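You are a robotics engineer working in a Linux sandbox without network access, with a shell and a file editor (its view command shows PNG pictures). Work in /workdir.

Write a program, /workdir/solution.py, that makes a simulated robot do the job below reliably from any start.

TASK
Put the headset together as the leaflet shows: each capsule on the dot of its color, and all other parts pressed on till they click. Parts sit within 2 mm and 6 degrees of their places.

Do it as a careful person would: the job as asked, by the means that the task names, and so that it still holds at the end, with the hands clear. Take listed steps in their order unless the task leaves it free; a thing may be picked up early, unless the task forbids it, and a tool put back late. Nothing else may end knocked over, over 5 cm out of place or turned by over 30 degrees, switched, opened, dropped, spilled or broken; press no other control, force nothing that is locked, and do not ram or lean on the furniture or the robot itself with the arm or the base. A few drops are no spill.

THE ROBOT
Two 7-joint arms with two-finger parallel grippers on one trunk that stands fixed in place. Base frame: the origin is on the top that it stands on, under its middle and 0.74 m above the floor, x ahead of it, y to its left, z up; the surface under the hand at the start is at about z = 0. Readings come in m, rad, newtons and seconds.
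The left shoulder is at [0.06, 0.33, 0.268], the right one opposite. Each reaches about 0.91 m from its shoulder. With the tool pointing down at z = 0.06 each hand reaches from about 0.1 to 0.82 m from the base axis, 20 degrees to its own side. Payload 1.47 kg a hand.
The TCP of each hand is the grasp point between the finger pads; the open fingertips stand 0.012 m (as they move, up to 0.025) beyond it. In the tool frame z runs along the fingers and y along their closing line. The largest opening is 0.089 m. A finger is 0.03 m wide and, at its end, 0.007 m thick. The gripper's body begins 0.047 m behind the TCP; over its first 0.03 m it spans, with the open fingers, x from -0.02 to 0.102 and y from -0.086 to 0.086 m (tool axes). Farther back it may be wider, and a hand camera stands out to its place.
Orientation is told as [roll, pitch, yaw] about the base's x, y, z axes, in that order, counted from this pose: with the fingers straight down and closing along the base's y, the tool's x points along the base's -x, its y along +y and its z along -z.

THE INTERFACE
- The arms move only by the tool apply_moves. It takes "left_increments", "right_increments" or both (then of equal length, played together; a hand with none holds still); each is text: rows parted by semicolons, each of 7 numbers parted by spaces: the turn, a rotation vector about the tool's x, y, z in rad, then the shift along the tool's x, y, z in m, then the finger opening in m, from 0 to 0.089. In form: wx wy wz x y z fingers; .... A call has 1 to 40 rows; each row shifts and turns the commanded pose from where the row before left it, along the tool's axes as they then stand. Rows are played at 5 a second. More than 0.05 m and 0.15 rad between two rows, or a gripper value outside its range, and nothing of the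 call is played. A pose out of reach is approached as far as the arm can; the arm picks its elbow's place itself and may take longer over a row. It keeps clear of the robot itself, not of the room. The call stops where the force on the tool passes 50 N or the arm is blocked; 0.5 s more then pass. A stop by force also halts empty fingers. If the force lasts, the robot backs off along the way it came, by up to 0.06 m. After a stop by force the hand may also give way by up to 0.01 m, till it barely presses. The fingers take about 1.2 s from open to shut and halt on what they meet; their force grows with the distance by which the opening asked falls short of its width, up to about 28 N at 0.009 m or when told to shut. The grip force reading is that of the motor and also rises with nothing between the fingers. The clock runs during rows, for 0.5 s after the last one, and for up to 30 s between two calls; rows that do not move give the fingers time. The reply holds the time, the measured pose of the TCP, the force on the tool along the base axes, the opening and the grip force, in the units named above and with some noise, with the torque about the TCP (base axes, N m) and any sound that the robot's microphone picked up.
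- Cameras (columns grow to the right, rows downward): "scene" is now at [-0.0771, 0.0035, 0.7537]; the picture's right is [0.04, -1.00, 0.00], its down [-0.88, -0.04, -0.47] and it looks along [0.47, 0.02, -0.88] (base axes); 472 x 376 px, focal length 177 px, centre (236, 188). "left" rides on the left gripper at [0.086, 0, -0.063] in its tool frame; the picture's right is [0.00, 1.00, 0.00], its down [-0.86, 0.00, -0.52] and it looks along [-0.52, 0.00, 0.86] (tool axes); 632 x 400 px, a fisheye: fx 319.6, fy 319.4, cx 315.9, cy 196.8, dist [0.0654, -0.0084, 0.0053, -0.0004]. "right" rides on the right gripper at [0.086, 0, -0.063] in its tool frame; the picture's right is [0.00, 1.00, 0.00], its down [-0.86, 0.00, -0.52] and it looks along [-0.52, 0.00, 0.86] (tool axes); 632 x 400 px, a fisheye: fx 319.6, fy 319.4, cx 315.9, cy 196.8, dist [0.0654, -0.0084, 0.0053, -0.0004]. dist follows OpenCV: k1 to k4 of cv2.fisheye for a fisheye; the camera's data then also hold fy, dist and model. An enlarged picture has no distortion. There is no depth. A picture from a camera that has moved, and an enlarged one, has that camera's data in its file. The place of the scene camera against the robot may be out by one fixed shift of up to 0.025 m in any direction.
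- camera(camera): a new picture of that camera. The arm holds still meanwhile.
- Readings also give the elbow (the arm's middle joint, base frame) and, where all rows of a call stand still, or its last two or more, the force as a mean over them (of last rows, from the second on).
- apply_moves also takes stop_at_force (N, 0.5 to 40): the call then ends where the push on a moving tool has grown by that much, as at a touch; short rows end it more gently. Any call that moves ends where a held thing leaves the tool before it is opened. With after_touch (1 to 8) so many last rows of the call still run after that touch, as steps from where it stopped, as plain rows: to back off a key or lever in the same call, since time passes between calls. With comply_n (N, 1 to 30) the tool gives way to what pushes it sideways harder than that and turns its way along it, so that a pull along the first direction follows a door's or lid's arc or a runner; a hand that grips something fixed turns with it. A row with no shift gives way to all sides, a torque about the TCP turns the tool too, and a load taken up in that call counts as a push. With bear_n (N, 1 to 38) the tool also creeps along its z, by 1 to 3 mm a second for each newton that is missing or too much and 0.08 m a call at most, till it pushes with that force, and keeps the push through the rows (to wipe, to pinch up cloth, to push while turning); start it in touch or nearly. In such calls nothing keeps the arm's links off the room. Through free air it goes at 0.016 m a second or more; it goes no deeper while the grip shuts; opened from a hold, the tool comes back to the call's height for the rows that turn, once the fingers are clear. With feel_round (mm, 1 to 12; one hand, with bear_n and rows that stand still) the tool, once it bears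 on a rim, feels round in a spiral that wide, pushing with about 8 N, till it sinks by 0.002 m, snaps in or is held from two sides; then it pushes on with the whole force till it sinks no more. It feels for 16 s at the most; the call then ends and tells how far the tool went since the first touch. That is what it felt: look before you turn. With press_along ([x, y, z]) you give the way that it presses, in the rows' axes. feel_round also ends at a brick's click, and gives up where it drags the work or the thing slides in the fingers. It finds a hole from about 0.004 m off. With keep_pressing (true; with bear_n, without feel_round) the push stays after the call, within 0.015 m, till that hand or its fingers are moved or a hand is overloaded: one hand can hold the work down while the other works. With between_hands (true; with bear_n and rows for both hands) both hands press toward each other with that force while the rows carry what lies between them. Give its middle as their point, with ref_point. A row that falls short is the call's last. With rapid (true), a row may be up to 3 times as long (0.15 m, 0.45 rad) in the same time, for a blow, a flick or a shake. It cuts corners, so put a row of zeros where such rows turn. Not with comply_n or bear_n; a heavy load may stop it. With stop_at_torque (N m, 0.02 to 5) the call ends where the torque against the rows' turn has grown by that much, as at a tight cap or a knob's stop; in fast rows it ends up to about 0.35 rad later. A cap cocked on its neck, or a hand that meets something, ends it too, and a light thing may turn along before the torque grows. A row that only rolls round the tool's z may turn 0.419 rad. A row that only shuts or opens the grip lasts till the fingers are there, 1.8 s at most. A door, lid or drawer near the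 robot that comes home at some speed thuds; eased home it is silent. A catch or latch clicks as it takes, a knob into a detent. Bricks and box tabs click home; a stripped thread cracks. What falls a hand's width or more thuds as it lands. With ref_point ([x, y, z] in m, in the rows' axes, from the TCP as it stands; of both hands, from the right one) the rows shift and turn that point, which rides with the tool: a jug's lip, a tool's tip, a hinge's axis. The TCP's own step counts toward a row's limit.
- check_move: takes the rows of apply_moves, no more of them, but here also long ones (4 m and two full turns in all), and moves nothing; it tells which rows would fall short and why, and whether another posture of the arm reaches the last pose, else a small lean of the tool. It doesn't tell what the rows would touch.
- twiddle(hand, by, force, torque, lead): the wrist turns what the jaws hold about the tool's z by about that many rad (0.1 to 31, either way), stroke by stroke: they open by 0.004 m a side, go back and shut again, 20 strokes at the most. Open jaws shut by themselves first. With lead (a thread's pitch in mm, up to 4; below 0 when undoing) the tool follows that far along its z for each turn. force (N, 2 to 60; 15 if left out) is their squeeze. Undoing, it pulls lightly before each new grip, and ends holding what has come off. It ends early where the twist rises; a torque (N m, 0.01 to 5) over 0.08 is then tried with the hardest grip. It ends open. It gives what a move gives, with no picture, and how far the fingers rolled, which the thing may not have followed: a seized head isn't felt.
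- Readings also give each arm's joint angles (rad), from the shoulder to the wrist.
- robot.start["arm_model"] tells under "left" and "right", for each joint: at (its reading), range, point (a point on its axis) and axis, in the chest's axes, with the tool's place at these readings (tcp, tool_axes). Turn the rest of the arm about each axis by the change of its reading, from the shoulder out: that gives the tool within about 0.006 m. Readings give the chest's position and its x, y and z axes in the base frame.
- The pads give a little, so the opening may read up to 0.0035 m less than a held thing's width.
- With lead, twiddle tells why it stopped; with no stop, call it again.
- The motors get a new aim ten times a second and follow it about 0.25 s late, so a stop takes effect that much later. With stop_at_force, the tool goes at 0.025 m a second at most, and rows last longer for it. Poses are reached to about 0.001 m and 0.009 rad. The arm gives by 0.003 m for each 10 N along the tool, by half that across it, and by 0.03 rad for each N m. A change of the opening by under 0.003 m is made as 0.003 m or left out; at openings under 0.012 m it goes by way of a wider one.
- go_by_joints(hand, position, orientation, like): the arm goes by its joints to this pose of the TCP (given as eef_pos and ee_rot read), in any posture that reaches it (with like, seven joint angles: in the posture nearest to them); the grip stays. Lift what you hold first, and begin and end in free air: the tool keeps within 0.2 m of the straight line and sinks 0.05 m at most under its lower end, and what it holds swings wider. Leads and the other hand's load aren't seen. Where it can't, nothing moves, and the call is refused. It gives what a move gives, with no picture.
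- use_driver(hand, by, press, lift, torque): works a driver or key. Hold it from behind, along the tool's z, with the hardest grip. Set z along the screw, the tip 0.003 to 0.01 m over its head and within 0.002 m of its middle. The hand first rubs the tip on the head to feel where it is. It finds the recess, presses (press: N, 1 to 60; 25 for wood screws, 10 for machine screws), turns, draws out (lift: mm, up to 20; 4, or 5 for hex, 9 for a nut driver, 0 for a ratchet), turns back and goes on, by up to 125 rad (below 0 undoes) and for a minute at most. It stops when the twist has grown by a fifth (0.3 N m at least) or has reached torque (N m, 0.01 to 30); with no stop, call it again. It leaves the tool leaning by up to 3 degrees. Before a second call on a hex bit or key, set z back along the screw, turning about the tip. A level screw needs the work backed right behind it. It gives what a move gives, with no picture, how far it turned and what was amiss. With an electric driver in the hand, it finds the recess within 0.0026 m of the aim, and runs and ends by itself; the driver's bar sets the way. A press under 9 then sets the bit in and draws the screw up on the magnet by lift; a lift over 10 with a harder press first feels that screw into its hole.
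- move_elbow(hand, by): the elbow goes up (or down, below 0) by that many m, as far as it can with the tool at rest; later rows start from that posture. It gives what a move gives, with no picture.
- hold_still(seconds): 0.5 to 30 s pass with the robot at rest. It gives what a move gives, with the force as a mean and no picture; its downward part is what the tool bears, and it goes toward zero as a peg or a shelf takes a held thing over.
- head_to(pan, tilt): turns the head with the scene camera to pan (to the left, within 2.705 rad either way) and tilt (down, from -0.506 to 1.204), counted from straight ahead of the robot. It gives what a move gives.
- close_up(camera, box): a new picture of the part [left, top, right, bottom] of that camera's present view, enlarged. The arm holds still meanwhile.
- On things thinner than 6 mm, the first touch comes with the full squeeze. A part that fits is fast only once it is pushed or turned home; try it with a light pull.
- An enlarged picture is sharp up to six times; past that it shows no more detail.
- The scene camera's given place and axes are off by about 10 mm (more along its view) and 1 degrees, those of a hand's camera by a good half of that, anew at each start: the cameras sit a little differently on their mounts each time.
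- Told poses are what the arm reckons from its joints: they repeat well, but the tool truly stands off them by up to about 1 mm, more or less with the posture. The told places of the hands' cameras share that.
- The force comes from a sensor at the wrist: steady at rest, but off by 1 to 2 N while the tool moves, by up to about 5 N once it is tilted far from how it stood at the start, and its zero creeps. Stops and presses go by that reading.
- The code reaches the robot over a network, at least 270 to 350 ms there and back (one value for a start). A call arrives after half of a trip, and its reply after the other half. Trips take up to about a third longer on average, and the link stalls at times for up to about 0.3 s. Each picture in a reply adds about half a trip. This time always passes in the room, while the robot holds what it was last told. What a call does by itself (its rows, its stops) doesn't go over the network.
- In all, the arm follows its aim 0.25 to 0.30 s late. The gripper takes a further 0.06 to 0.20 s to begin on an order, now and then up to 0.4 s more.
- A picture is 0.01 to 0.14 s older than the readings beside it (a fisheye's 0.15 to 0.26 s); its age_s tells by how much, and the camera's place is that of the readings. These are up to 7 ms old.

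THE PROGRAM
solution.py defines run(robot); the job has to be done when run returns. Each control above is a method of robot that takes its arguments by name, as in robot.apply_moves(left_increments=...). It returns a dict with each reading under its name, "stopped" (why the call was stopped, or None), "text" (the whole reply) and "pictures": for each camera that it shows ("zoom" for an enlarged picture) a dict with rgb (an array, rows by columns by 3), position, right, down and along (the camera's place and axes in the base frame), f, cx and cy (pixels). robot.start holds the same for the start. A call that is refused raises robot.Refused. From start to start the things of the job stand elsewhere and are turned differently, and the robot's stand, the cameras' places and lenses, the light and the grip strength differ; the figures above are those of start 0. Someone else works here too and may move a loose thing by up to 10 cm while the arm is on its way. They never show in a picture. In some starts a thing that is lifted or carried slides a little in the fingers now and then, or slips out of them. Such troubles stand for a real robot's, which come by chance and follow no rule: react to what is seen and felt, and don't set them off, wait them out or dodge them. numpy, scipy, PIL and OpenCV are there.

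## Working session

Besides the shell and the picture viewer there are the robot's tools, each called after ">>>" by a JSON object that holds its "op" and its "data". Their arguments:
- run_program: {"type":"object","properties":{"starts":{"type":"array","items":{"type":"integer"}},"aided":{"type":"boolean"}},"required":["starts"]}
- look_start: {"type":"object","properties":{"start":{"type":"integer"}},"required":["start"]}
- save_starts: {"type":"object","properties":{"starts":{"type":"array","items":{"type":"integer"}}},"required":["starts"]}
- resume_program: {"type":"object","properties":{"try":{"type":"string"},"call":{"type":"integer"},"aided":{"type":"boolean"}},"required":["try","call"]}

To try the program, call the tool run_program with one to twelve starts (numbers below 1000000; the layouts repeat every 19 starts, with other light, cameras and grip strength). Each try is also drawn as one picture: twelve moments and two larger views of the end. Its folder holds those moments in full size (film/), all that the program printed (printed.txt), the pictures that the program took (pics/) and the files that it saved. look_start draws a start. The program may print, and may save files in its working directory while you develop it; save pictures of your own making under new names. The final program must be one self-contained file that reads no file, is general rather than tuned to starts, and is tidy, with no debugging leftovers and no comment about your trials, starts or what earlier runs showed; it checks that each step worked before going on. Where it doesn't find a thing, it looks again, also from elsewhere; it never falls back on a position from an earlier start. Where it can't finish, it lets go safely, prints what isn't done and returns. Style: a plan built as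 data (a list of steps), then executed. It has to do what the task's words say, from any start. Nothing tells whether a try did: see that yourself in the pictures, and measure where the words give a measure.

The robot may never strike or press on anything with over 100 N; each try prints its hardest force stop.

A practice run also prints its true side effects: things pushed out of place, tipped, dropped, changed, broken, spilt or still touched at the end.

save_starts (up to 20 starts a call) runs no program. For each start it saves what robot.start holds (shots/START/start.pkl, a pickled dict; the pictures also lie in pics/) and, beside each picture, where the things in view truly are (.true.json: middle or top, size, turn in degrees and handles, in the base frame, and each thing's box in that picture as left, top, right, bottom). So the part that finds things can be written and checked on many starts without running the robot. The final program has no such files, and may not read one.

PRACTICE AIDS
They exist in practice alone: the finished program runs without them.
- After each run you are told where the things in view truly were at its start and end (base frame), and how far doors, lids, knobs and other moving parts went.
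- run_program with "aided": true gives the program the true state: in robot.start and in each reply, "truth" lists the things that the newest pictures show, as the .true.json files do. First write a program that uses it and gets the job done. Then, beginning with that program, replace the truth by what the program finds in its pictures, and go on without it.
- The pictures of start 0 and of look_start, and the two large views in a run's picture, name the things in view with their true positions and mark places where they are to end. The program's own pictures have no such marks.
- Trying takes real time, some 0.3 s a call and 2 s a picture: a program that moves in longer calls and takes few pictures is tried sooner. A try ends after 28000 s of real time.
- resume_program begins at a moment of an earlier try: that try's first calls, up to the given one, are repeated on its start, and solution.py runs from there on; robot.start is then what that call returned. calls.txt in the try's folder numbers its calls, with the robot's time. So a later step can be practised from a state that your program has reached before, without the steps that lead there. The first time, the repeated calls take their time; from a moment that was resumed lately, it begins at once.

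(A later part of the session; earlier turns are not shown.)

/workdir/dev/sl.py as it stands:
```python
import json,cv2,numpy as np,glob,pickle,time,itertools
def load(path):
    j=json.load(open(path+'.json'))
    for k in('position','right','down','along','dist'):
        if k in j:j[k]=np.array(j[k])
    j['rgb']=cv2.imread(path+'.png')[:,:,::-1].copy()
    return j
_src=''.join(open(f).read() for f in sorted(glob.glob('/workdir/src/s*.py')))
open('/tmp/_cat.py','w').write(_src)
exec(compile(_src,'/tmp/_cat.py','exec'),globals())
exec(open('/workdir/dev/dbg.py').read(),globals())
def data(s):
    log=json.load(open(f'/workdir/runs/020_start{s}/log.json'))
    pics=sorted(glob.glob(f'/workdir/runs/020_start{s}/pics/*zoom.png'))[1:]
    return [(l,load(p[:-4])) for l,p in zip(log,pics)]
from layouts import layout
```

```bash
cd /workdir; cat src/s8_work.py src/s9_plan.py dev/debug.py
```

```text
# ----------------------------------------------------------------------------
# The work
# ----------------------------------------------------------------------------

EASY, AWKWARD = 3.0, 8.0


class Job:
    def __init__(self, robot, plan):
        self.robot, self.plan, self.done = robot, plan, set()
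        self.bench, self.survey, self.frame = Bench(robot), None, None
        self.chance = np.random.default_rng(0)

    def left_to_do(self):
        return [step for step in self.plan if step not in self.done]

    def get_bearings(self, _):
        bench, views = self.bench, []
        for hand in bench.hands:
            hand.calibrate()
            fingers = fingers_shape(WIDEST, 4), hand.first_pose * SIDEWAYS
            views.append(View(straightened(hand.lens), hand.first_pose * hand.camera, [fingers]))
        bench.room = Room(self.robot.start["pictures"]["scene"], bench.hands, views)
        middle = Pose(np.mean([hand.first_pose.p for hand in bench.hands], axis=0) * [0.8, 0.8, 0])
        self.frame = bench.frame = Frame(middle)
        bench.things = [self.frame, *(Thing(step.kind, middle) for step in self.plan if step.kind)]
        self.survey = Survey(bench)

    def lay_out_frame(self, _):
        """Moves the frame only if a seat on it could not be worked at where it lies."""
        if self.frame_cost(self.frame.pose) > AWKWARD:
            self.shift(self.frame)

    def mount(self, step):
        if step not in self.frame.parts:
            self.place(self.fetch(step), step)
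        self.press(step)

    def withdraw(self, _):
        for hand in self.bench.hands:
            if hand.pose.p[2] < 200:
                hand.asked = WIDEST
                rest = hand.polar(hand.bearing(hand.pose.p), 360, 280)
                if not self.bench.travel(hand, rest):
                    hand.rise(80)

    def take_stock(self):
        """Gets both hands empty and off the table, finds what is missing, and stands up what fell."""
        for hand in self.bench.hands:
            if hand.pose.p[2] < 68:
                if not hand.load and hand.opening - hand.asked > 1:
                    hand.set_fingers(hand.opening + 8)
                hand.rise(90 - hand.pose.p[2])
            if hand.load:
                self.put_down(hand, hand.load_pose if self.frame.found else hand.load.pose)
        for _ in range(5 * bool(self.survey)):
            self.survey.find_all()
            thing = next((thing for thing in self.bench.loose() if askew(thing.pose)), None)
            if not thing:
                break
            self.put_down(self.pick(thing, functools.partial(self.bench.rescues, thing)), thing.pose)

    def let_go(self):
        """Lowers whatever is held till it rests, and lifts the hands away."""
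        for hand in self.bench.hands:
            if hand.load:
                hand.sink(hand.grip.place.p[2] - 2, 4, stride=3)
                self.release(hand)
            hand.rise(max(0, 150 - hand.pose.p[2]))

    # Choosing how

    def seat_costs(self, step, part, frame_pose, posts):
        """What it costs to seat the part, for each hand and grip."""
        seat = frame_pose * self.frame.seat(step)
        if self.bench.room.clearance(part.posts(seat)) < 4:
            return []
        return [Way(cheapest(self.bench.ways(hand, grip, part, seat, posts, slack=6)), hand, grip, seat)
                for hand in self.bench.hands for grip in grips(part.kind.holds[:1])]

    def frame_cost(self, pose):
        """What the most awkward of the remaining parts would cost with the frame at this pose."""
        cost = 0
        for step in self.left_to_do():
            if step.kind and cost < np.inf:
                cost = max(cost, cheapest(self.seat_costs(step, Thing(step.kind, pose), pose, np.zeros((0, 4)))))
        return cost

    def fetch(self, step):
        """Gets a hand to hold a part for the step, in a grip in which it can seat it."""
        bench, frame = self.bench, self.frame
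        seat = frame.pose * frame.seat(step)
        part = min((thing for thing in bench.loose() if thing.kind is step.kind),
                   key=lambda thing: np.linalg.norm(thing.pose.p - seat.p))
        if cheapest(self.seat_costs(step, part, frame.pose, frame.posts())) > AWKWARD + 2:
            self.shift(frame)
        for other in bench.loose():
            gap = footprint_gap(part.posts(frame.pose * frame.seat(step)), other.posts())
            if other not in (frame, part) and (gap < 6 or gap < 20 and cheapest(
                    self.seat_costs(step, part, frame.pose, bench.posts(part))) > AWKWARD + 2):
                self.shift(other)
        seatings = self.seat_costs(step, part, frame.pose, bench.posts(part))

        def picks(pose):
            return [way._replace(cost=way.cost + seating.cost - cheapest(seatings))
                    for seating in seatings if seating.cost < np.inf
                    for way in bench.ways(seating.hand, seating.grip, part, pose, bench.posts(part))]

        if cheapest(picks(part.pose)) > AWKWARD:
            self.shift(part, lambda pose: cheapest(picks(pose)))
        return self.pick(part, picks)

    def shift(self, thing, cost_there=None):
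        """Moves a thing to a free place nearby from where the work is easy, if there is a way."""
        bench, posts, plans = self.bench, self.bench.posts(thing), []
        cost_there = cost_there or (self.frame_cost if thing is self.frame else lambda pose: 0)
        picks = sorted((bench.ways(hand, grip, thing, thing.pose, posts) for hand in bench.hands
                        for grip in grips(thing.kind.holds[1:], LEANS[:3])), key=cheapest)
        places = ((pose, cost_there(pose)) for pose in bench.free_places(thing, thing.pose))
        for pose, cost in itertools.islice(((pose, cost) for pose, cost in places if cost < EASY), 30):
            for ways in filter(None, picks[:5]):
                put = cheapest(bench.ways(ways[0].hand, ways[0].grip, thing, pose, posts))
                plans.append((cheapest(ways) + put + cost + np.linalg.norm(pose.p - thing.pose.p) / 150,
                              ways[0], pose))
        cost, way, pose = min(plans, key=lambda plan: plan[0], default=(np.inf, None, None))
        if cost < np.inf:
            self.put_down(self.pick(thing, lambda at: bench.ways(way.hand, way.grip, thing, at, posts)), pose)

    # Handling

    def pick(self, thing, ways_at):
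        """Looks at the thing from close by, grips it, measures how it is held, and lifts it."""
        bench, name, ways = self.bench, thing.kind.name, ways_at(thing.pose)
        if not ways:
            self.shift(min((other for other in bench.loose() if other is not thing), default=thing,
                           key=lambda other: footprint_gap(thing.posts(), other.posts())))
            raise Setback(f"the fingers had no room by the {name}")
        planned = bench.approach(ways)
        hand, hold, lay_askew = planned.hand, planned.grip.hold, askew(thing.pose)
        measure = thing.measure_freely if lay_askew else functools.partial(thing.measure, at=hold.at)
        hand.set_fingers(hold.width + 14)
        fit = measure(hand.look(), thing.pose, 12)
        if fit.quality < 0.45:
            thing.mistaken.append(thing.pose.p)
            thing.lose(thing.pose)
            raise hand.setback(planned.goal, f"the {name} is not where it was")
        thing.pose = fit.pose
        way = min((way for way in ways_at(thing.pose) if way.hand is hand and way.grip.hold is hold
                   and (planned.goal.inverse() * way.goal).angle < 0.4),
                  key=lambda way: way.cost + 10 * (planned.goal.inverse() * way.goal).angle, default=None)
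        if not way:
            raise Setback(f"the {name} needs another grip")
        hand.descend(way.goal)
        hand.set_fingers(hold.squeeze)
        hand.set_fingers(hold.squeeze)
        fit = measure(hand.look(), thing.pose, 4)
        if abs(hand.opening - hold.width) > 7 or fit.quality < 0.35 and not lay_askew:
            hand.set_fingers(hold.width + 14)
            raise hand.setback(way.goal, f"the grip on the {name} is not right")
        place = (fit.pose if fit.quality > 0.35 else thing.pose).inverse() * hand.pose
        grip = way.grip._replace(place=place, quality=fit.quality)
        hand.load, hand.grip, thing.fallen = thing, righted(thing, grip) if lay_askew else grip, lay_askew
        hand.rise(HOVER)
        return hand

    def release(self, hand):
        hand.load = None
        hand.set_fingers(hand.grip.hold.width + 6)
        hand.rise(HOVER)

    def put_down(self, hand, near):
        bench, thing = self.bench, hand.load
        way = bench.approach([
            way._replace(cost=way.cost + np.linalg.norm(pose.p - near.p) / 20
                         + abs(wrap(pose.yaw - near.yaw)) * thing.kind.lever / 12)
            for pose in itertools.islice(bench.free_places(thing, near), 30)
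            for way in bench.ways(hand, hand.grip, thing, pose, bench.posts(), slack=6)])
        hand.sink(way.goal.p[2] - 1, 4, stride=2.5)
        if hand.load_pose.p[2] > 12:
            raise hand.setback(way.goal, f"something lies where the {thing.kind.name} was to go")
        thing.pose, thing.found = way.pose, not thing.fallen
        self.release(hand)

    def held_pose(self, hand, view):
        """Where the picture shows the held part, which may droop a little about the pads."""
        part, pivot = hand.load, Pose(hand.load.kind.mounting.pivot)
        match = Match((view, part.shape.around(pivot.p, 200)), axes=turn(UP * hand.pose.yaw))
        guess, long = hand.load_pose * pivot, part.kind.lever > 0
        fit = match.locate(guess, [0, 0, 0, 0, 0.2 * long, 0], [2, 2, 0, 0, 0.05 * long, 0.03 * long], 0.6, 1)
        if (np.linalg.norm(fit.pose.p - guess.p) > 1.3 or fit.pose.tilt > 0.15
                or fit.quality < 0.6 * hand.grip.quality):
            raise Setback(f"the {part.kind.name} has slid in the fingers")
        return fit.pose * pivot.inverse()

    def inspect(self, hand, view, seat):
        """Measures where the frame lies, and checks the part that was last put on this seat."""
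        frame = self.frame
        fit = frame.measure(view, frame.pose, 12, frame.seats[seat])
        if fit.quality < 0.4:
            frame.found = False
            raise hand.setback(hand.pose, "the frame is not where it was")
        frame.pose = fit.pose
        for step, part in [item for item in frame.parts.items() if item[0].seat == seat][-1:]:
            if not part.clicked:
                self.check_part(hand, view, step, part)

    def check_part(self, hand, view, step, part):
        """A part counts as lost once two looks in a row have not shown it on its seat."""
        seat = self.frame.pose * self.frame.seat(step)
        view.blockers.append((FRAME.shape, self.frame.pose))
        fit = part.measure(view, seat.shifted(UP * bool(step.kind.mounting.forces)), 4, radius=32)
        view.blockers.pop()
        doubted, part.doubted = part.doubted, fit.quality < 0.35 or math.hypot(*(fit.pose.p - seat.p)[:2]) > 2.5
        if part.doubted and doubted:
            self.undo(step)
            raise Setback(f"the {part.kind.name} is not on the {step.seat}")
        if part.doubted:
            raise hand.setback(hand.pose, f"the {part.kind.name} does not show clearly on the {step.seat}")

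    def undo(self, step):
        """Counts the step's part as fallen, so that it is looked for, taken up and put on anew."""
        self.frame.parts[step].lose(self.frame.pose * self.frame.seat(step))
        self.frame.note(step, None)
        self.done.discard(step)

    def place(self, hand, step):
        """Lowers the held part onto its seat, and lets go if it went down as far as it should."""
        bench, frame, part, clicks = self.bench, self.frame, hand.load, hand.clicks
        for _ in range(3):
            seat = frame.pose * frame.seat(step)
            way = bench.approach(bench.ways(hand, hand.grip, part, seat, bench.posts(), slack=6), ahead=30)
            view = hand.look()
            held = self.held_pose(hand, view)
            view.blockers.append((part.shape, held))
            self.inspect(hand, view, step.seat)
            local = frame.measure(view, frame.pose, 1, frame.seats[step.seat], part.own_posts[0, 2] + 6).pose
            target = local * frame.seat(step) * seat.inverse() * way.pose
            goal = target * Pose.level([*held.p[:2], hand.load_pose.p[2]], held.yaw).inverse() * hand.pose
            if self.lower(hand, Pose.level(goal.p, goal.yaw), target):
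                part.clicked = hand.clicks > clicks
                frame.note(step, part)
                self.release(hand)
                return
            hand.rise(HOVER)
        raise hand.setback(goal, f"the {part.kind.name} does not go onto the {step.seat}")

    def lower(self, hand, goal, target):
        """Tells whether the part goes down onto its seat; a hard one hops about on the rim to find it.

        The arm moves in whole millimetres, so each hop also leans the hand a little.
        """
        mounting, hold = hand.load.kind.mounting, hand.grip.hold
        hand.line_up(goal.shifted(UP * mounting.lead))
        for spread in np.linspace(0, 0.6, 14):
            hand.sink(goal.p[2] + 0.8 * bool(mounting.forces), 4)
            if hold.width - hold.squeeze < 5:
                return self.seen_height(hand) - target.p[2] < mounting.play
            if hand.pose.p[2] - goal.p[2] < mounting.play:
                return True
            above = hand.pose.shifted(UP * 3)
            dither = self.chance.normal(0, [spread, spread, 0, 0.007, 0.007, 0])
            aim = target.nudged(dither) * target.inverse() * goal
            hand.play([above, *[aim.at_height(above.p[2])] * 3])
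        return False

    def seen_height(self, hand):
        """How high the held part is; a soft one gives no touch, but rides up in its light grip."""
        pose, = hand.load.match(hand.look()).search(hand.load_pose.shifted(UP * 7), [1, 1, 9, 0, 0, 0], 0.5)
        return pose.p[2]

    def press(self, step):
        """Checks the part on its seat and, if it is one that clicks, presses until it does."""
        bench, frame, part, mounting = self.bench, self.frame, self.frame.parts[step], step.kind.mounting
        seat = frame.pose * frame.seat(step)
        _, hand, grip, pose = bench.approach(
            [way for hand in bench.hands for grip in grips([mounting.press])
             for way in bench.ways(hand, grip, part, seat, bench.posts(), slack=0)], ahead=30)
        hand.set_fingers(mounting.press.squeeze)
        self.inspect(hand, hand.look(), step.seat)
        if part.clicked or not mounting.forces:
            return
        goal, clicks = frame.pose * frame.seat(step) * seat.inverse() * pose * grip.place, hand.clicks
        hand.descend(goal)
        for force in mounting.forces:
            if hand.clicks == clicks:
                hand.sink(goal.p[2] - 10 - 0.5 * force, force)
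        hand.rise(HOVER)
        part.clicked, part.presses = hand.clicks > clicks, part.presses + 1
        frame.note(step, part)
        if not part.clicked:
            if part.presses > 1:
                self.undo(step)
            raise hand.setback(goal, f"the {part.kind.name} has not clicked")


# ----------------------------------------------------------------------------
# The plan, in the leaflet's order
# ----------------------------------------------------------------------------

class Step:
    def __init__(self, action, kind=None, seat=None):
        self.action, self.kind, self.seat = action, kind, seat

    def __str__(self):
        return f"{self.kind.name} onto the {self.seat}" if self.kind else self.action.__name__.replace("_", " ")


PLAN = [
    Step(Job.get_bearings),
    Step(Job.lay_out_frame),
    Step(Job.mount, BLUE_CAPSULE, "blue dot"),
    Step(Job.mount, RED_CAPSULE, "red dot"),
    Step(Job.mount, GRILLE, "blue dot"),
    Step(Job.mount, GRILLE, "red dot"),
    Step(Job.mount, CUSHION, "blue dot"),
    Step(Job.mount, CUSHION, "red dot"),
    Step(Job.mount, BOOM, "peg"),
    Step(Job.mount, FOAM, "pin"),
    Step(Job.withdraw),
]
TRIES_PER_STEP = 10


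def run(robot):
    job, tries = Job(robot, PLAN), dict.fromkeys(PLAN, 0)
    while job.left_to_do() and tries[job.left_to_do()[0]] < TRIES_PER_STEP:
        step = job.left_to_do()[0]
        tries[step] += 1
        try:
            job.take_stock()
            step.action(job, step)
            job.done.add(step)
            print("done:", step)
        except (Setback, robot.Refused) as setback:
            print(f"setback at {step}: {setback}")
    if job.left_to_do():
        print("not done:", "; ".join(map(str, job.left_to_do())))
        with contextlib.suppress(Setback, robot.Refused):
            job.let_go()


# ---- development only ----
import time as _time, json as _json
np.set_printoptions(precision=1, suppress=True)
_log = open("log.txt", "w"); _n = itertools.count(); _state = {"clock": 0, "calls": 0, "view": -1}
_print = print
def print(*a):
    _log.write(f"[{_state['clock']:.0f}s c{_state['calls']}] " + " ".join(map(str, a)) + "\n"); _log.flush()
    if a and not str(a[0]).startswith((" ", "done")): _print(f"[c{_state['calls']}]", *a)
def _P(p): return f"{p.p} y{p.yaw:.2f}" + (f" t{p.tilt:.2f}" if p.tilt > 0.01 else "")
def _wrap(cls, name, before=None, after=None):
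    f = getattr(cls, name)
    def g(*a, **k):
        if before: before(*a, **k)
        r = f(*a, **k)
        if after: after(r, *a, **k)
        return r
    g.__name__ = name
    setattr(cls, name, g)
_views = {}
def _pic(r, hand, box=0):
    _state["view"] += 1; r.number = _state["view"]
    _views[r.number] = dict(place=[r.place.p.tolist(), r.place.R.tolist()], hand=[hand.pose.p.tolist(), hand.pose.R.tolist()], opening=hand.opening, side=hand.side, fits=[])
    print(f"   picture {r.number} {hand.side} {_P(hand.pose)} open {hand.opening:.1f}")
_wrap(Hand, "look", after=_pic)
def _note(view, name, fit, extra=""):
    if hasattr(view, "number"):
        _views[view.number]["fits"].append([name, fit.pose.p.tolist(), fit.pose.R.tolist(), fit.quality])
        _json.dump(_views, open("views.json", "w"))
def _meas(r, t, view, guess, reach, at=(0, 0), radius=250):
    if reach != 5:
        _note(view, t.kind.name, r)
        print(f"    fit {t.kind.name} r{reach}/{radius} q{r.quality:.2f}/{r.count} {_P(r.pose)} moved {np.linalg.norm(r.pose([*at[:2], 0]) - guess([*at[:2], 0])):.1f}")
_measure = Thing.measure
_wrap(Thing, "measure", after=_meas)
def _free(r, t, view, guess, reach):
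    if reach != 2:
        _note(view, t.kind.name, r); print(f"    free fit {t.kind.name} r{reach} q{r.quality:.2f}/{r.count} {_P(r.pose)} low {t.lowest(r.pose):.1f} moved {np.linalg.norm(r.pose(t.middle.p) - guess(t.middle.p)):.1f}")
_wrap(Thing, "measure_freely", after=_free)
def _ref(r, m, pose, freedom, *a):
    if len(m.sights) == 1 and freedom[0] == 2:
        _note(m.sights[0][0], "load", r._replace(pose=r.pose)); print(f"    load q{r.quality:.2f}/{r.count} shift {(r.pose.p - pose.p) @ m.axes} tilt {r.pose.tilt:.2f}")
_wrap(Match, "refine", after=_ref)
_wrap(Job, "seen_height", after=lambda r, j, h: print(f"   height {r:.1f} (by hand {h.load_pose.p[2]:.1f})"))
_wrap(Hand, "sink", after=lambda r, h, z, force, **k: print(f"   sink {force} N -> {r} at {h.pose.p[2] - z:.1f} {h.pose.p} clicks {h.clicks} F{h.reading('ft_force')}"))
_wrap(Hand, "gets_to", after=lambda r, h, goal, *a, **k: r or print(f"   NOT THERE {h.side} {_P(h.pose)} for {_P(goal)} F{h.reading('ft_force')} j{h.reading('joint angles')}", [l for l in h.reply["text"].split("\n") if "reach" in l or "stopped" in l]))
_wrap(Hand, "line_up", after=lambda r, h, goal: print(f"   lined up {h.pose.p - goal.p}"))
_wrap(Hand, "can_follow", after=lambda r, h, goals: r or print(f"   cannot follow {h.side}", _P(goals[-1]), len(goals), _state.get("check", "")[:200]))
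_wrap(Hand, "calibrate", after=lambda r, h: print(f"   camera {h.side} {h.camera.p}"))
_wrap(Bench, "approach", after=lambda r, *a, **k: print(f"  approach {r.hand.side} cost {r.cost:.1f} {_P(r.goal)} twist {r.hand.twist(r.goal):.1f} reach {r.hand.reach(r.goal):.0f}"))
_wrap(Bench, "paths", after=lambda r, b, h, goal: r or print(f"   no path {h.side} {_P(h.pose)} -> {_P(goal)}"))
_wrap(Job, "shift", before=lambda j, t, c=0: print(f" shift {t.kind.name} from {_P(t.pose)}"))
_wrap(Job, "pick", before=lambda j, t, w: print(f" pick {t.kind.name} {_P(t.pose)}"))
_wrap(Job, "place", before=lambda j, h, s: print(f" place {s}"))
_wrap(Job, "press", before=lambda j, s: print(f" press {s}"))
_wrap(Job, "put_down", before=lambda j, h, n: print(f" put down {h.load.kind.name} near {_P(n)}"))
def _adopt(r, s, view, t, fits, least):
    if t.found:
        f, = [f for f in fits if f.pose is t.pose]; _note(view, t.kind.name, f); print(f"    {'kept' if least < .5 else 'found'} {t.kind.name} q{f.quality:.2f}/{f.count} {_P(t.pose)}")
    elif least < .5: print(f"    lost {t.kind.name}")
    if t.fallen:
        for f in sorted(fits, key=lambda fit: (0.3 - fit.quality) * fit.count)[:4]: print(f"      guess q{f.quality:.2f}/{f.count} {_P(f.pose)} low {t.lowest(f.pose):.0f}", s.could_be(t, f.pose), s.in_view(view, t, f.pose), t.has_its_colour(view, f.pose))
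_wrap(Survey, "adopt", after=_adopt)
_wrap(Survey, "study", after=lambda r, s, v: print("  missing:", [t.kind.name for t in s.bench.loose() if not t.found]))
class _Robot:
    def __init__(s, r): s.r, s.start, s.Refused = r, r.start, r.Refused
    def __getattr__(s, name):
        def call(**k):
            _state["calls"] += 1
            reply = getattr(s.r, name)(**k)
            _state["clock"] = reply.get("clock", _state["clock"])
            if name == "check_move": _state["check"] = reply["text"]
            if name == "apply_moves" and (reply.get("heard") or reply["stopped"] and "stop_at_force" not in k or "left" in str(reply["stopped"])):
                print("    !", str(reply["stopped"]).split("; the comm")[0][15:], "| heard", reply.get("heard"))
            return reply
        return call
_run = run
def run(robot):
    t = _time.time(); _run(_Robot(robot)); print(f"end: {_state['clock']:.0f} s, {_state['view'] + 1} pictures, real {_time.time() - t:.0f} s, cpu {_time.process_time():.0f}")
```

```bash
cd /workdir; cat dev/x25.py; cat dev/ed.py; cat dev/fall.py; cat dev/ov.py; cat dev/x24.py
```

```text
import json
def run(robot):
    out=[]
    for S in('left','right'):
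        if robot.start[S+'_eef_pos'][2]<.06: break
    h=Hand.__new__(Hand); h.robot,h.side,h.reply,h.asked,h.clicks,h.load=robot,S,robot.start,0,0,None
    w=57.4 if h.opening>60 else 20.9
    for ask in ([54.5,51,47,54.5,50,54.5,50,53.5] if w>50 else [19.5,16,19.5,15,19.5]):
        h.set_fingers(ask); h.set_fingers(ask)
        robot.close_up(camera=S,box=WIDE_BOX)
        print(ask,round(h.opening,2),h.reading('gripper_force')); out.append([ask,h.opening,h.pose.p.tolist(),h.pose.R.tolist()])
    json.dump(out,open('sq.json','w'))
def sub(f,a,b,n=1):
    f=f if '/' in f else '/workdir/src/'+f
    s=open(f).read(); assert a in s,(f,a); open(f,'w').write(s.replace(a,b) if n==0 else s.replace(a,b,n))
def between(f,a,b,new):
    f=f if '/' in f else '/workdir/src/'+f
    s=open(f).read(); i=s.index(a); j=s.index(b,i) if b else len(s); open(f,'w').write(s[:i]+new+s[j:])
import sys,re; sys.path.insert(0,'/workdir/dev')
from ov import *
def events(run):
    """(picture, kind name, tag, q, pose) for fallen things: far finds and close fits"""
    r=Run(run); L=open(r.dir+'/log.txt').read().split('\n'); out=[]; fallen=set()
    for i,l in enumerate(L):
        m=re.search(r'picture (\d+)',l)
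        if m: n=int(m[1])
        m=re.search(r'found (.*?) q(\S+)/',l)
        if m and 'guess' in L[i+1]: out.append((n,m[1],'far')); fallen.add(m[1])
        m=re.search(r'fit (.*?) r12',l)
        if m and m[1] in fallen: out.append((n,m[1],'near')); fallen.discard(m[1])
    res=[]
    for n,k,tag in out:
        f=[f for f in r.V[str(n)]['fits'] if f[0]==k][-1]
        res.append((r,n,k,tag,f[3],Pose(f[1],np.array(f[2]))))
    return res
def crop(v,k,p,tag,size=150,dots=False,half=48):
    mid=p(Thing(KINDS[k],p).middle.p); c=v.project(mid); s=size/(2*half*(1.6 if k=='boom' else 1)*v.scale(mid))
    M=np.array([[-s,0,size/2+s*c[0]],[0,-s,size/2+s*c[1]]])
    im=cv2.warpAffine(np.clip(255*(v.image/255.)**0.6,0,255).astype('u1'),M,(size,size),flags=cv2.INTER_CUBIC)
    if dots:
        pts,_=v.outline(KINDS[k].shape,p,150 if size<200 else 2000)
        for x,y in v.project(p(pts))@M[:,:2].T+M[:,2]: cv2.circle(im,(int(x),int(y)),0 if size<300 else 1,(0,255,0),-1)
    for j,t in enumerate(tag.split('\n')): cv2.putText(im,t,(2,12+j*(size-16)),0,.42,(255,0,0),1,cv2.LINE_AA)
    return im
if __name__=='__main__':
    ims=[]
    for run in sys.argv[2:]:
        for r,n,k,tag,q,p in events(run):
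            if tag=='near' and re.search(sys.argv[1],k): ims.append(crop(r.view(n),k,p,f'{run[-2:]}:{n} {k[:3]}\nq{q:.2f} t{p.tilt:.1f} z{p.p[2]:.0f}',size=160))
    print(len(ims)); sheet(ims,10)
"""ov.py RUN cols scale n n n: overlays of the last fits in these pictures -> /tmp/a.png"""
import sys; sys.path.insert(0,'/workdir/dev')
from sl import *
KINDS={k.name:k for k in (BLUE_CAPSULE,RED_CAPSULE,GRILLE,CUSHION,FOAM,BOOM,FRAME)}
class Run:
    def __init__(s,name):
        s.dir=glob.glob(f'/workdir/runs/{name}')[0]; s.V=json.load(open(s.dir+'/views.json'))
        s.pics=sorted(glob.glob(s.dir+'/pics/*zoom.png'),key=lambda f:int(f.split('/')[-1].split('_')[0]))
    def view(s,n):
        d=s.V.get(str(n))
        P=lambda a:Pose(a[0],np.array(a[1]))
        v=View(load(s.pics[n][:-4]),P(d['place']),[(fingers_shape(d['opening'],.8),P(d['hand'])*SIDEWAYS)]); v.hand=P(d['hand'])
        v.fits=[(f[0],P(f[1:3]),f[3]) for f in d['fits']]
        return v
    def held(s,n):
        for k in range(n,0,-1):
            for f in s.V.get(str(k),{'fits':[]})['fits']:
                if k<n and f[0] in KINDS and f[0]!='frame' and abs(f[1][2])<.5: return f[0]
def draw(v,items,tag='',dots=True):
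    im=np.clip(255*(v.image/255.)**0.6,0,255).astype('u1')
    for shape,pose in items if dots else []:
        pts,tan=v.outline(shape,pose)
        if not len(pts): continue
        px,nr=v.trace(pts,tan,pose); off,cl=v.nearest_edges(px,nr,3)
        for p,o,c in zip(px,off,cl):
            cv2.circle(im,tuple((np.clip(p,-1e4,1e4)*16).round().astype(int).tolist()),18,(0,255,0) if abs(o)<1 and c>.4 else (255,255,0) if c>.4 else (255,0,255),-1,cv2.LINE_AA,4)
    im=cv2.resize(im[::-1,::-1],(632,632)); cv2.putText(im,tag,(5,30),0,.9,(0,200,255),2); return im
def sheet(ims,cols,scale=1,out='/tmp/a.png'):
    ims=ims+[ims[0]*0]*(-len(ims)%cols)
    cv2.imwrite(out,cv2.resize(np.vstack([np.hstack(ims[i:i+cols]) for i in range(0,len(ims),cols)])[:,:,::-1],None,fx=scale,fy=scale,interpolation=cv2.INTER_AREA))
if __name__=='__main__':
    r=Run(sys.argv[1]); ims=[]
    for a in sys.argv[4:]:
        n=int(a.rstrip('r'))
        if a.endswith('r') or str(n) not in r.V:
            im=cv2.resize((255*(cv2.imread(r.pics[n])[::-1,::-1,::-1]/255.)**.6).astype('u1'),(632,632)); cv2.putText(im,str(n),(5,30),0,.9,(0,200,255),2); ims.append(im); continue
        v=r.view(n); last={(r.held(n) if k=='load' else k):(p*Pose(KINDS[r.held(n)].mounting.pivot).inverse() if k=='load' else p) for k,p,q in v.fits}
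        ims.append(draw(v,[(KINDS[k].shape,p) for k,p in last.items()],str(n)))
    sheet(ims,int(sys.argv[2]),float(sys.argv[3]))
# chaos: drops each part once, mostly over the frame
_place = Job.place; _dropped = set()
def place(job, hand, step):
    if step in _dropped: return _place(job, hand, step)
    _dropped.add(step); rng = np.random.default_rng(int(abs(hand.first_pose.p[0]) * 1000) + PLAN.index(step)); part = hand.load
    posts = job.frame.posts()
    for _ in range(20):
        x, y = posts[rng.integers(len(posts)) if rng.random() < .5 else rng.integers(len(FRAME.posts) - 4, len(posts)), :2] + rng.normal(0, 18, 2)
        ways = [w for w in job.bench.ways(hand, hand.grip, part, Pose.level([x, y, step.kind.mounting.home], part.pose.yaw), np.zeros((0, 4))) if w.cost < 3]
        if ways: break
    else: return _place(job, hand, step)
    job.bench.approach(ways)
    hand.load = None; hand.asked = min(89, hand.grip.hold.width + 12); d = radial(rng.uniform(0, 7)) * 7; at = hand.pose
    hand.play([at.shifted(d * k) for k in (1, 2, 3, 2, 1, 0, 0, 0)])
    hand.load = part; print(" CHAOS drop", part.kind.name, _P(hand.load_pose)); hand.lose_load()
Job.place = place
def print(*a):
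    _log.write(f"[{_state['clock']:.0f}s c{_state['calls']}] " + " ".join(map(str, a)) + "\n"); _log.flush()
    if a and str(a[0]).startswith(("not done", "end")): _print(str(a)[:150])
```

```bash
cd /workdir; cat dev/fake.py; ls runs; ls runs/036* | head -30; ls dev
```

```text
"""Planning-only dry run: exact kinematics, vision replaced by truth."""
import sys, os
from c5 import *
import sl
G=sl.__dict__
rooms=pickle.load(open('/workdir/dev/rooms.pkl','rb'))
WALLS={}
for n in range(19):
    p=pickle.load(open(f'/workdir/shots/{n}/start.pkl','rb'))['pictures']['scene']
    if str(n) in sys.argv: R_=Room.__new__(Room); R_.leaflet=Pose(*rooms[n][:2]); WALLS[n]=find_walls(View(p,told_place(p)),R_.leaflet_gap)
class Fake:
    class Refused(Exception): pass
    def __init__(s,n):
        s.start=pickle.load(open(f'/workdir/shots/{n}/start.pkl','rb')); s.state=dict(s.start); s.rows=0; s.calls=0
    def check_move(s,**k):
        t=list(k.values())[0].split(';'); assert len(t)<=40,len(t)
        return {'text':'every row is in reach'}
    def apply_moves(s,**k):
        key=[x for x in k if 'incr' in x][0]; side=key.split('_')[0]; st=s.state=dict(s.state); s.calls+=1
        P=Pose(np.array(st[side+'_eef_pos']),Rotation.from_euler('xyz',st[side+'_ee_rot']).as_matrix())
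        for row in k[key].split(';'):
            v=np.array(row.split(),float); s.rows+=1
            assert np.linalg.norm(v[:3])<.15 and np.linalg.norm(v[3:6])<.05
            P=P*Pose(TOOL_AXES@v[3:6],turn(TOOL_AXES@v[:3]))
        st[side+'_eef_pos']=P.p; st[side+'_ee_rot']=Rotation.from_matrix(P.R).as_euler('xyz'); st[side+'_width']=v[6]
        h=[h for h in JOB.bench.hands if h.side==side][0]
        if v[6]*1000<WID[0] and 'grip' in WID: st[side+'_width']=WID[0]/1000
        j=list(st[side+'_joint angles']); j[6]=h.twist(Pose(P.p*1000,P.R))*h.wrist_sense; st[side+'_joint angles']=j
        st['stopped']=None; st['heard']='snap' if k.get('stop_at_force',0)>8 else None
        return st
WID=[0]
def go(n,verbose=False):
    global JOB
    T=truth(n); log=[]
    Hand.calibrate=lambda h:None
    G['find_leaflet']=lambda *a:Pose(*rooms[n][:2])
    class V:
        def __init__(s,h): s.place=h.pose*h.camera; s.blockers=[]
    Hand.look=lambda h,box=0:V(h)
    Thing.measure=lambda t,v,g,*a,**k:Fit(g,0.8,100); G['find_walls']=lambda *a:WALLS[n]
    Thing.has_its_colour=Frame.has_its_colour=lambda *a:True
    Job.held_pose=lambda j,h,v:h.load_pose; Job.seen_height=lambda j,h:h.load_pose.p[2]
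    left=[(k,p) for k,p in T if 'leaf' not in k]; tiles_=[0]
    def study(s,v):
        tiles_[0]+=1
        s.bench.frame.seats.update({'blue dot':CUPS[0],'red dot':CUPS[1]})
        c=s.shown(v.place)
        for t in s.bench.loose():
            for k,p in list(left):
                if not t.found and all(w in k for w in t.kind.name.split()) and c[np.linalg.norm(s.spots-p.p,axis=1).argmin()]>0.3:
                    t.pose,t.found=p,True; left.remove((k,p))
    Survey.study=study
    def wrapf(cls,name,b=None,a=None):
        f=ORIG.setdefault((cls,name),getattr(cls,name))
        def g(*x,**k):
            if b:b(*x,**k)
            r=f(*x,**k)
            if a:a(r,*x,**k)
            return r
        g.__name__=name; setattr(cls,name,g)
    def init(r,j,*a):
        global JOB; JOB=j
    wrapf(Job,'__init__',a=init)
    wrapf(Job,'shift',b=lambda j,t,c=0:log.append(f'SHIFT {t.kind.name}'),a=lambda r,j,t,c=0:log.append(f'->{t.pose.p[:2].round()}'))
    def ap(r,*a,**k):
        WID[:]=[r.grip.hold.width,'grip']; log.append(f'{r.hand.side[0]}{r.cost:.1f}'+('*' if r.grip.lean else ''))
    wrapf(Bench,'approach',a=ap)
    wrapf(Bench,'paths',a=lambda r,b,h,g:r or log.append(f'[nopath {h.side[0]} {h.pose.p.round()} {g.p.round()}]' if 'V' in os.environ and sum('nopath' in x for x in log)<3 else 'x'))
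    wrapf(Job,'fetch',b=lambda j,s:log.append('|'))
    G['print']=lambda *a:None if a[0]=='done:' else log.append('\n   '+' '.join(map(str,a))+'\n')
    r=Fake(n); t=time.time(); run(r)
    print(n,f'tiles {tiles_[0]} calls {r.calls} rows {r.rows} cpu {time.time()-t:.0f}:',*log,flush=True)
ORIG={}
if __name__=='__main__':
    for n in map(int,sys.argv[1:]): go(n)
002_start1
003_start0
004_start0
006_start0
007_start0
008_start0
009_start0
010_start0
011_start0
012_start0
013_start0
014_start0
015_start0
016_start0
017_start0
018_start0
019_start0
020_start0
020_start115
020_start116
020_start117
021_start0
022_start0
023_start0
024_start0
025_start10
025_start116
025_start18
025_start2
026_start10
027_start2
028_start2
029_start2
030_start101
030_start121
030_start141
030_start161
030_start181
030_start20
030_start201
030_start221
030_start241
030_start41
030_start61
030_start81
031_start181
032_start20
033_start221
035_start38
035_start40
035_start52
035_start53
035_start54
035_start55
036_start39
036_start43
036_start47
036_start48
036_start50
036_start57
036_start59
036_start71
036_start72
036_start73
036_start74
036_start75
037_start39
038_start43
runs/036_start39:
calls.txt
film
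film.png
log.txt
pics
printed.txt
solution.py
views.json

runs/036_start43:
calls.txt
film
film.png
log.txt
pics
printed.txt
solution.py
views.json

runs/036_start47:
calls.txt
film
film.png
log.txt
pics
printed.txt
solution.py
views.json

bun.py
bundle.py
c1.py
c2.py
c3.py
c4.py
c5.py
c6.py
c7.py
c8.py
c9.py
cal.py
cal_table.pkl
dbg.py
dbg_000.png
dbg_001.png
dbg_002.png
dbg_003.png
dbg_004.png
dbg_005.png
debug.py
dimfit.py
e1.py
e2.py
e3.py
e4.py
e5.py
e6.py
ed.py
edge.py
fake.py
fall.py
fr.pkl
g1.py
g2.py
g3.py
g4.py
g5.py
g6.py
g7.py
layouts.py
lib.py
m1_arm.py
meas.py
ov.py
par_all.pkl
par_frame.pkl
par_r.pkl
pm.py
r1.py
r2.py
r3.py
r4.py
r5.py
r6.py
r7.py
rooms.pkl
shapes0.py
sl.py
t1.py
t2.py
t3.py
t4.py
t5.py
t6.py
t7.py
t8.py
t9.py
v1_geom.py
v2_fit.py
x1.py
x10.py
x11.py
x12.py
x13.py
x14.py
x2.py
x20.py
x21.py
x22.py
x23.py
x24.py
x25.py
x3.py
x4.py
x5.py
x6.py
x7.py
x8.py
x9.py
zoom.py
```

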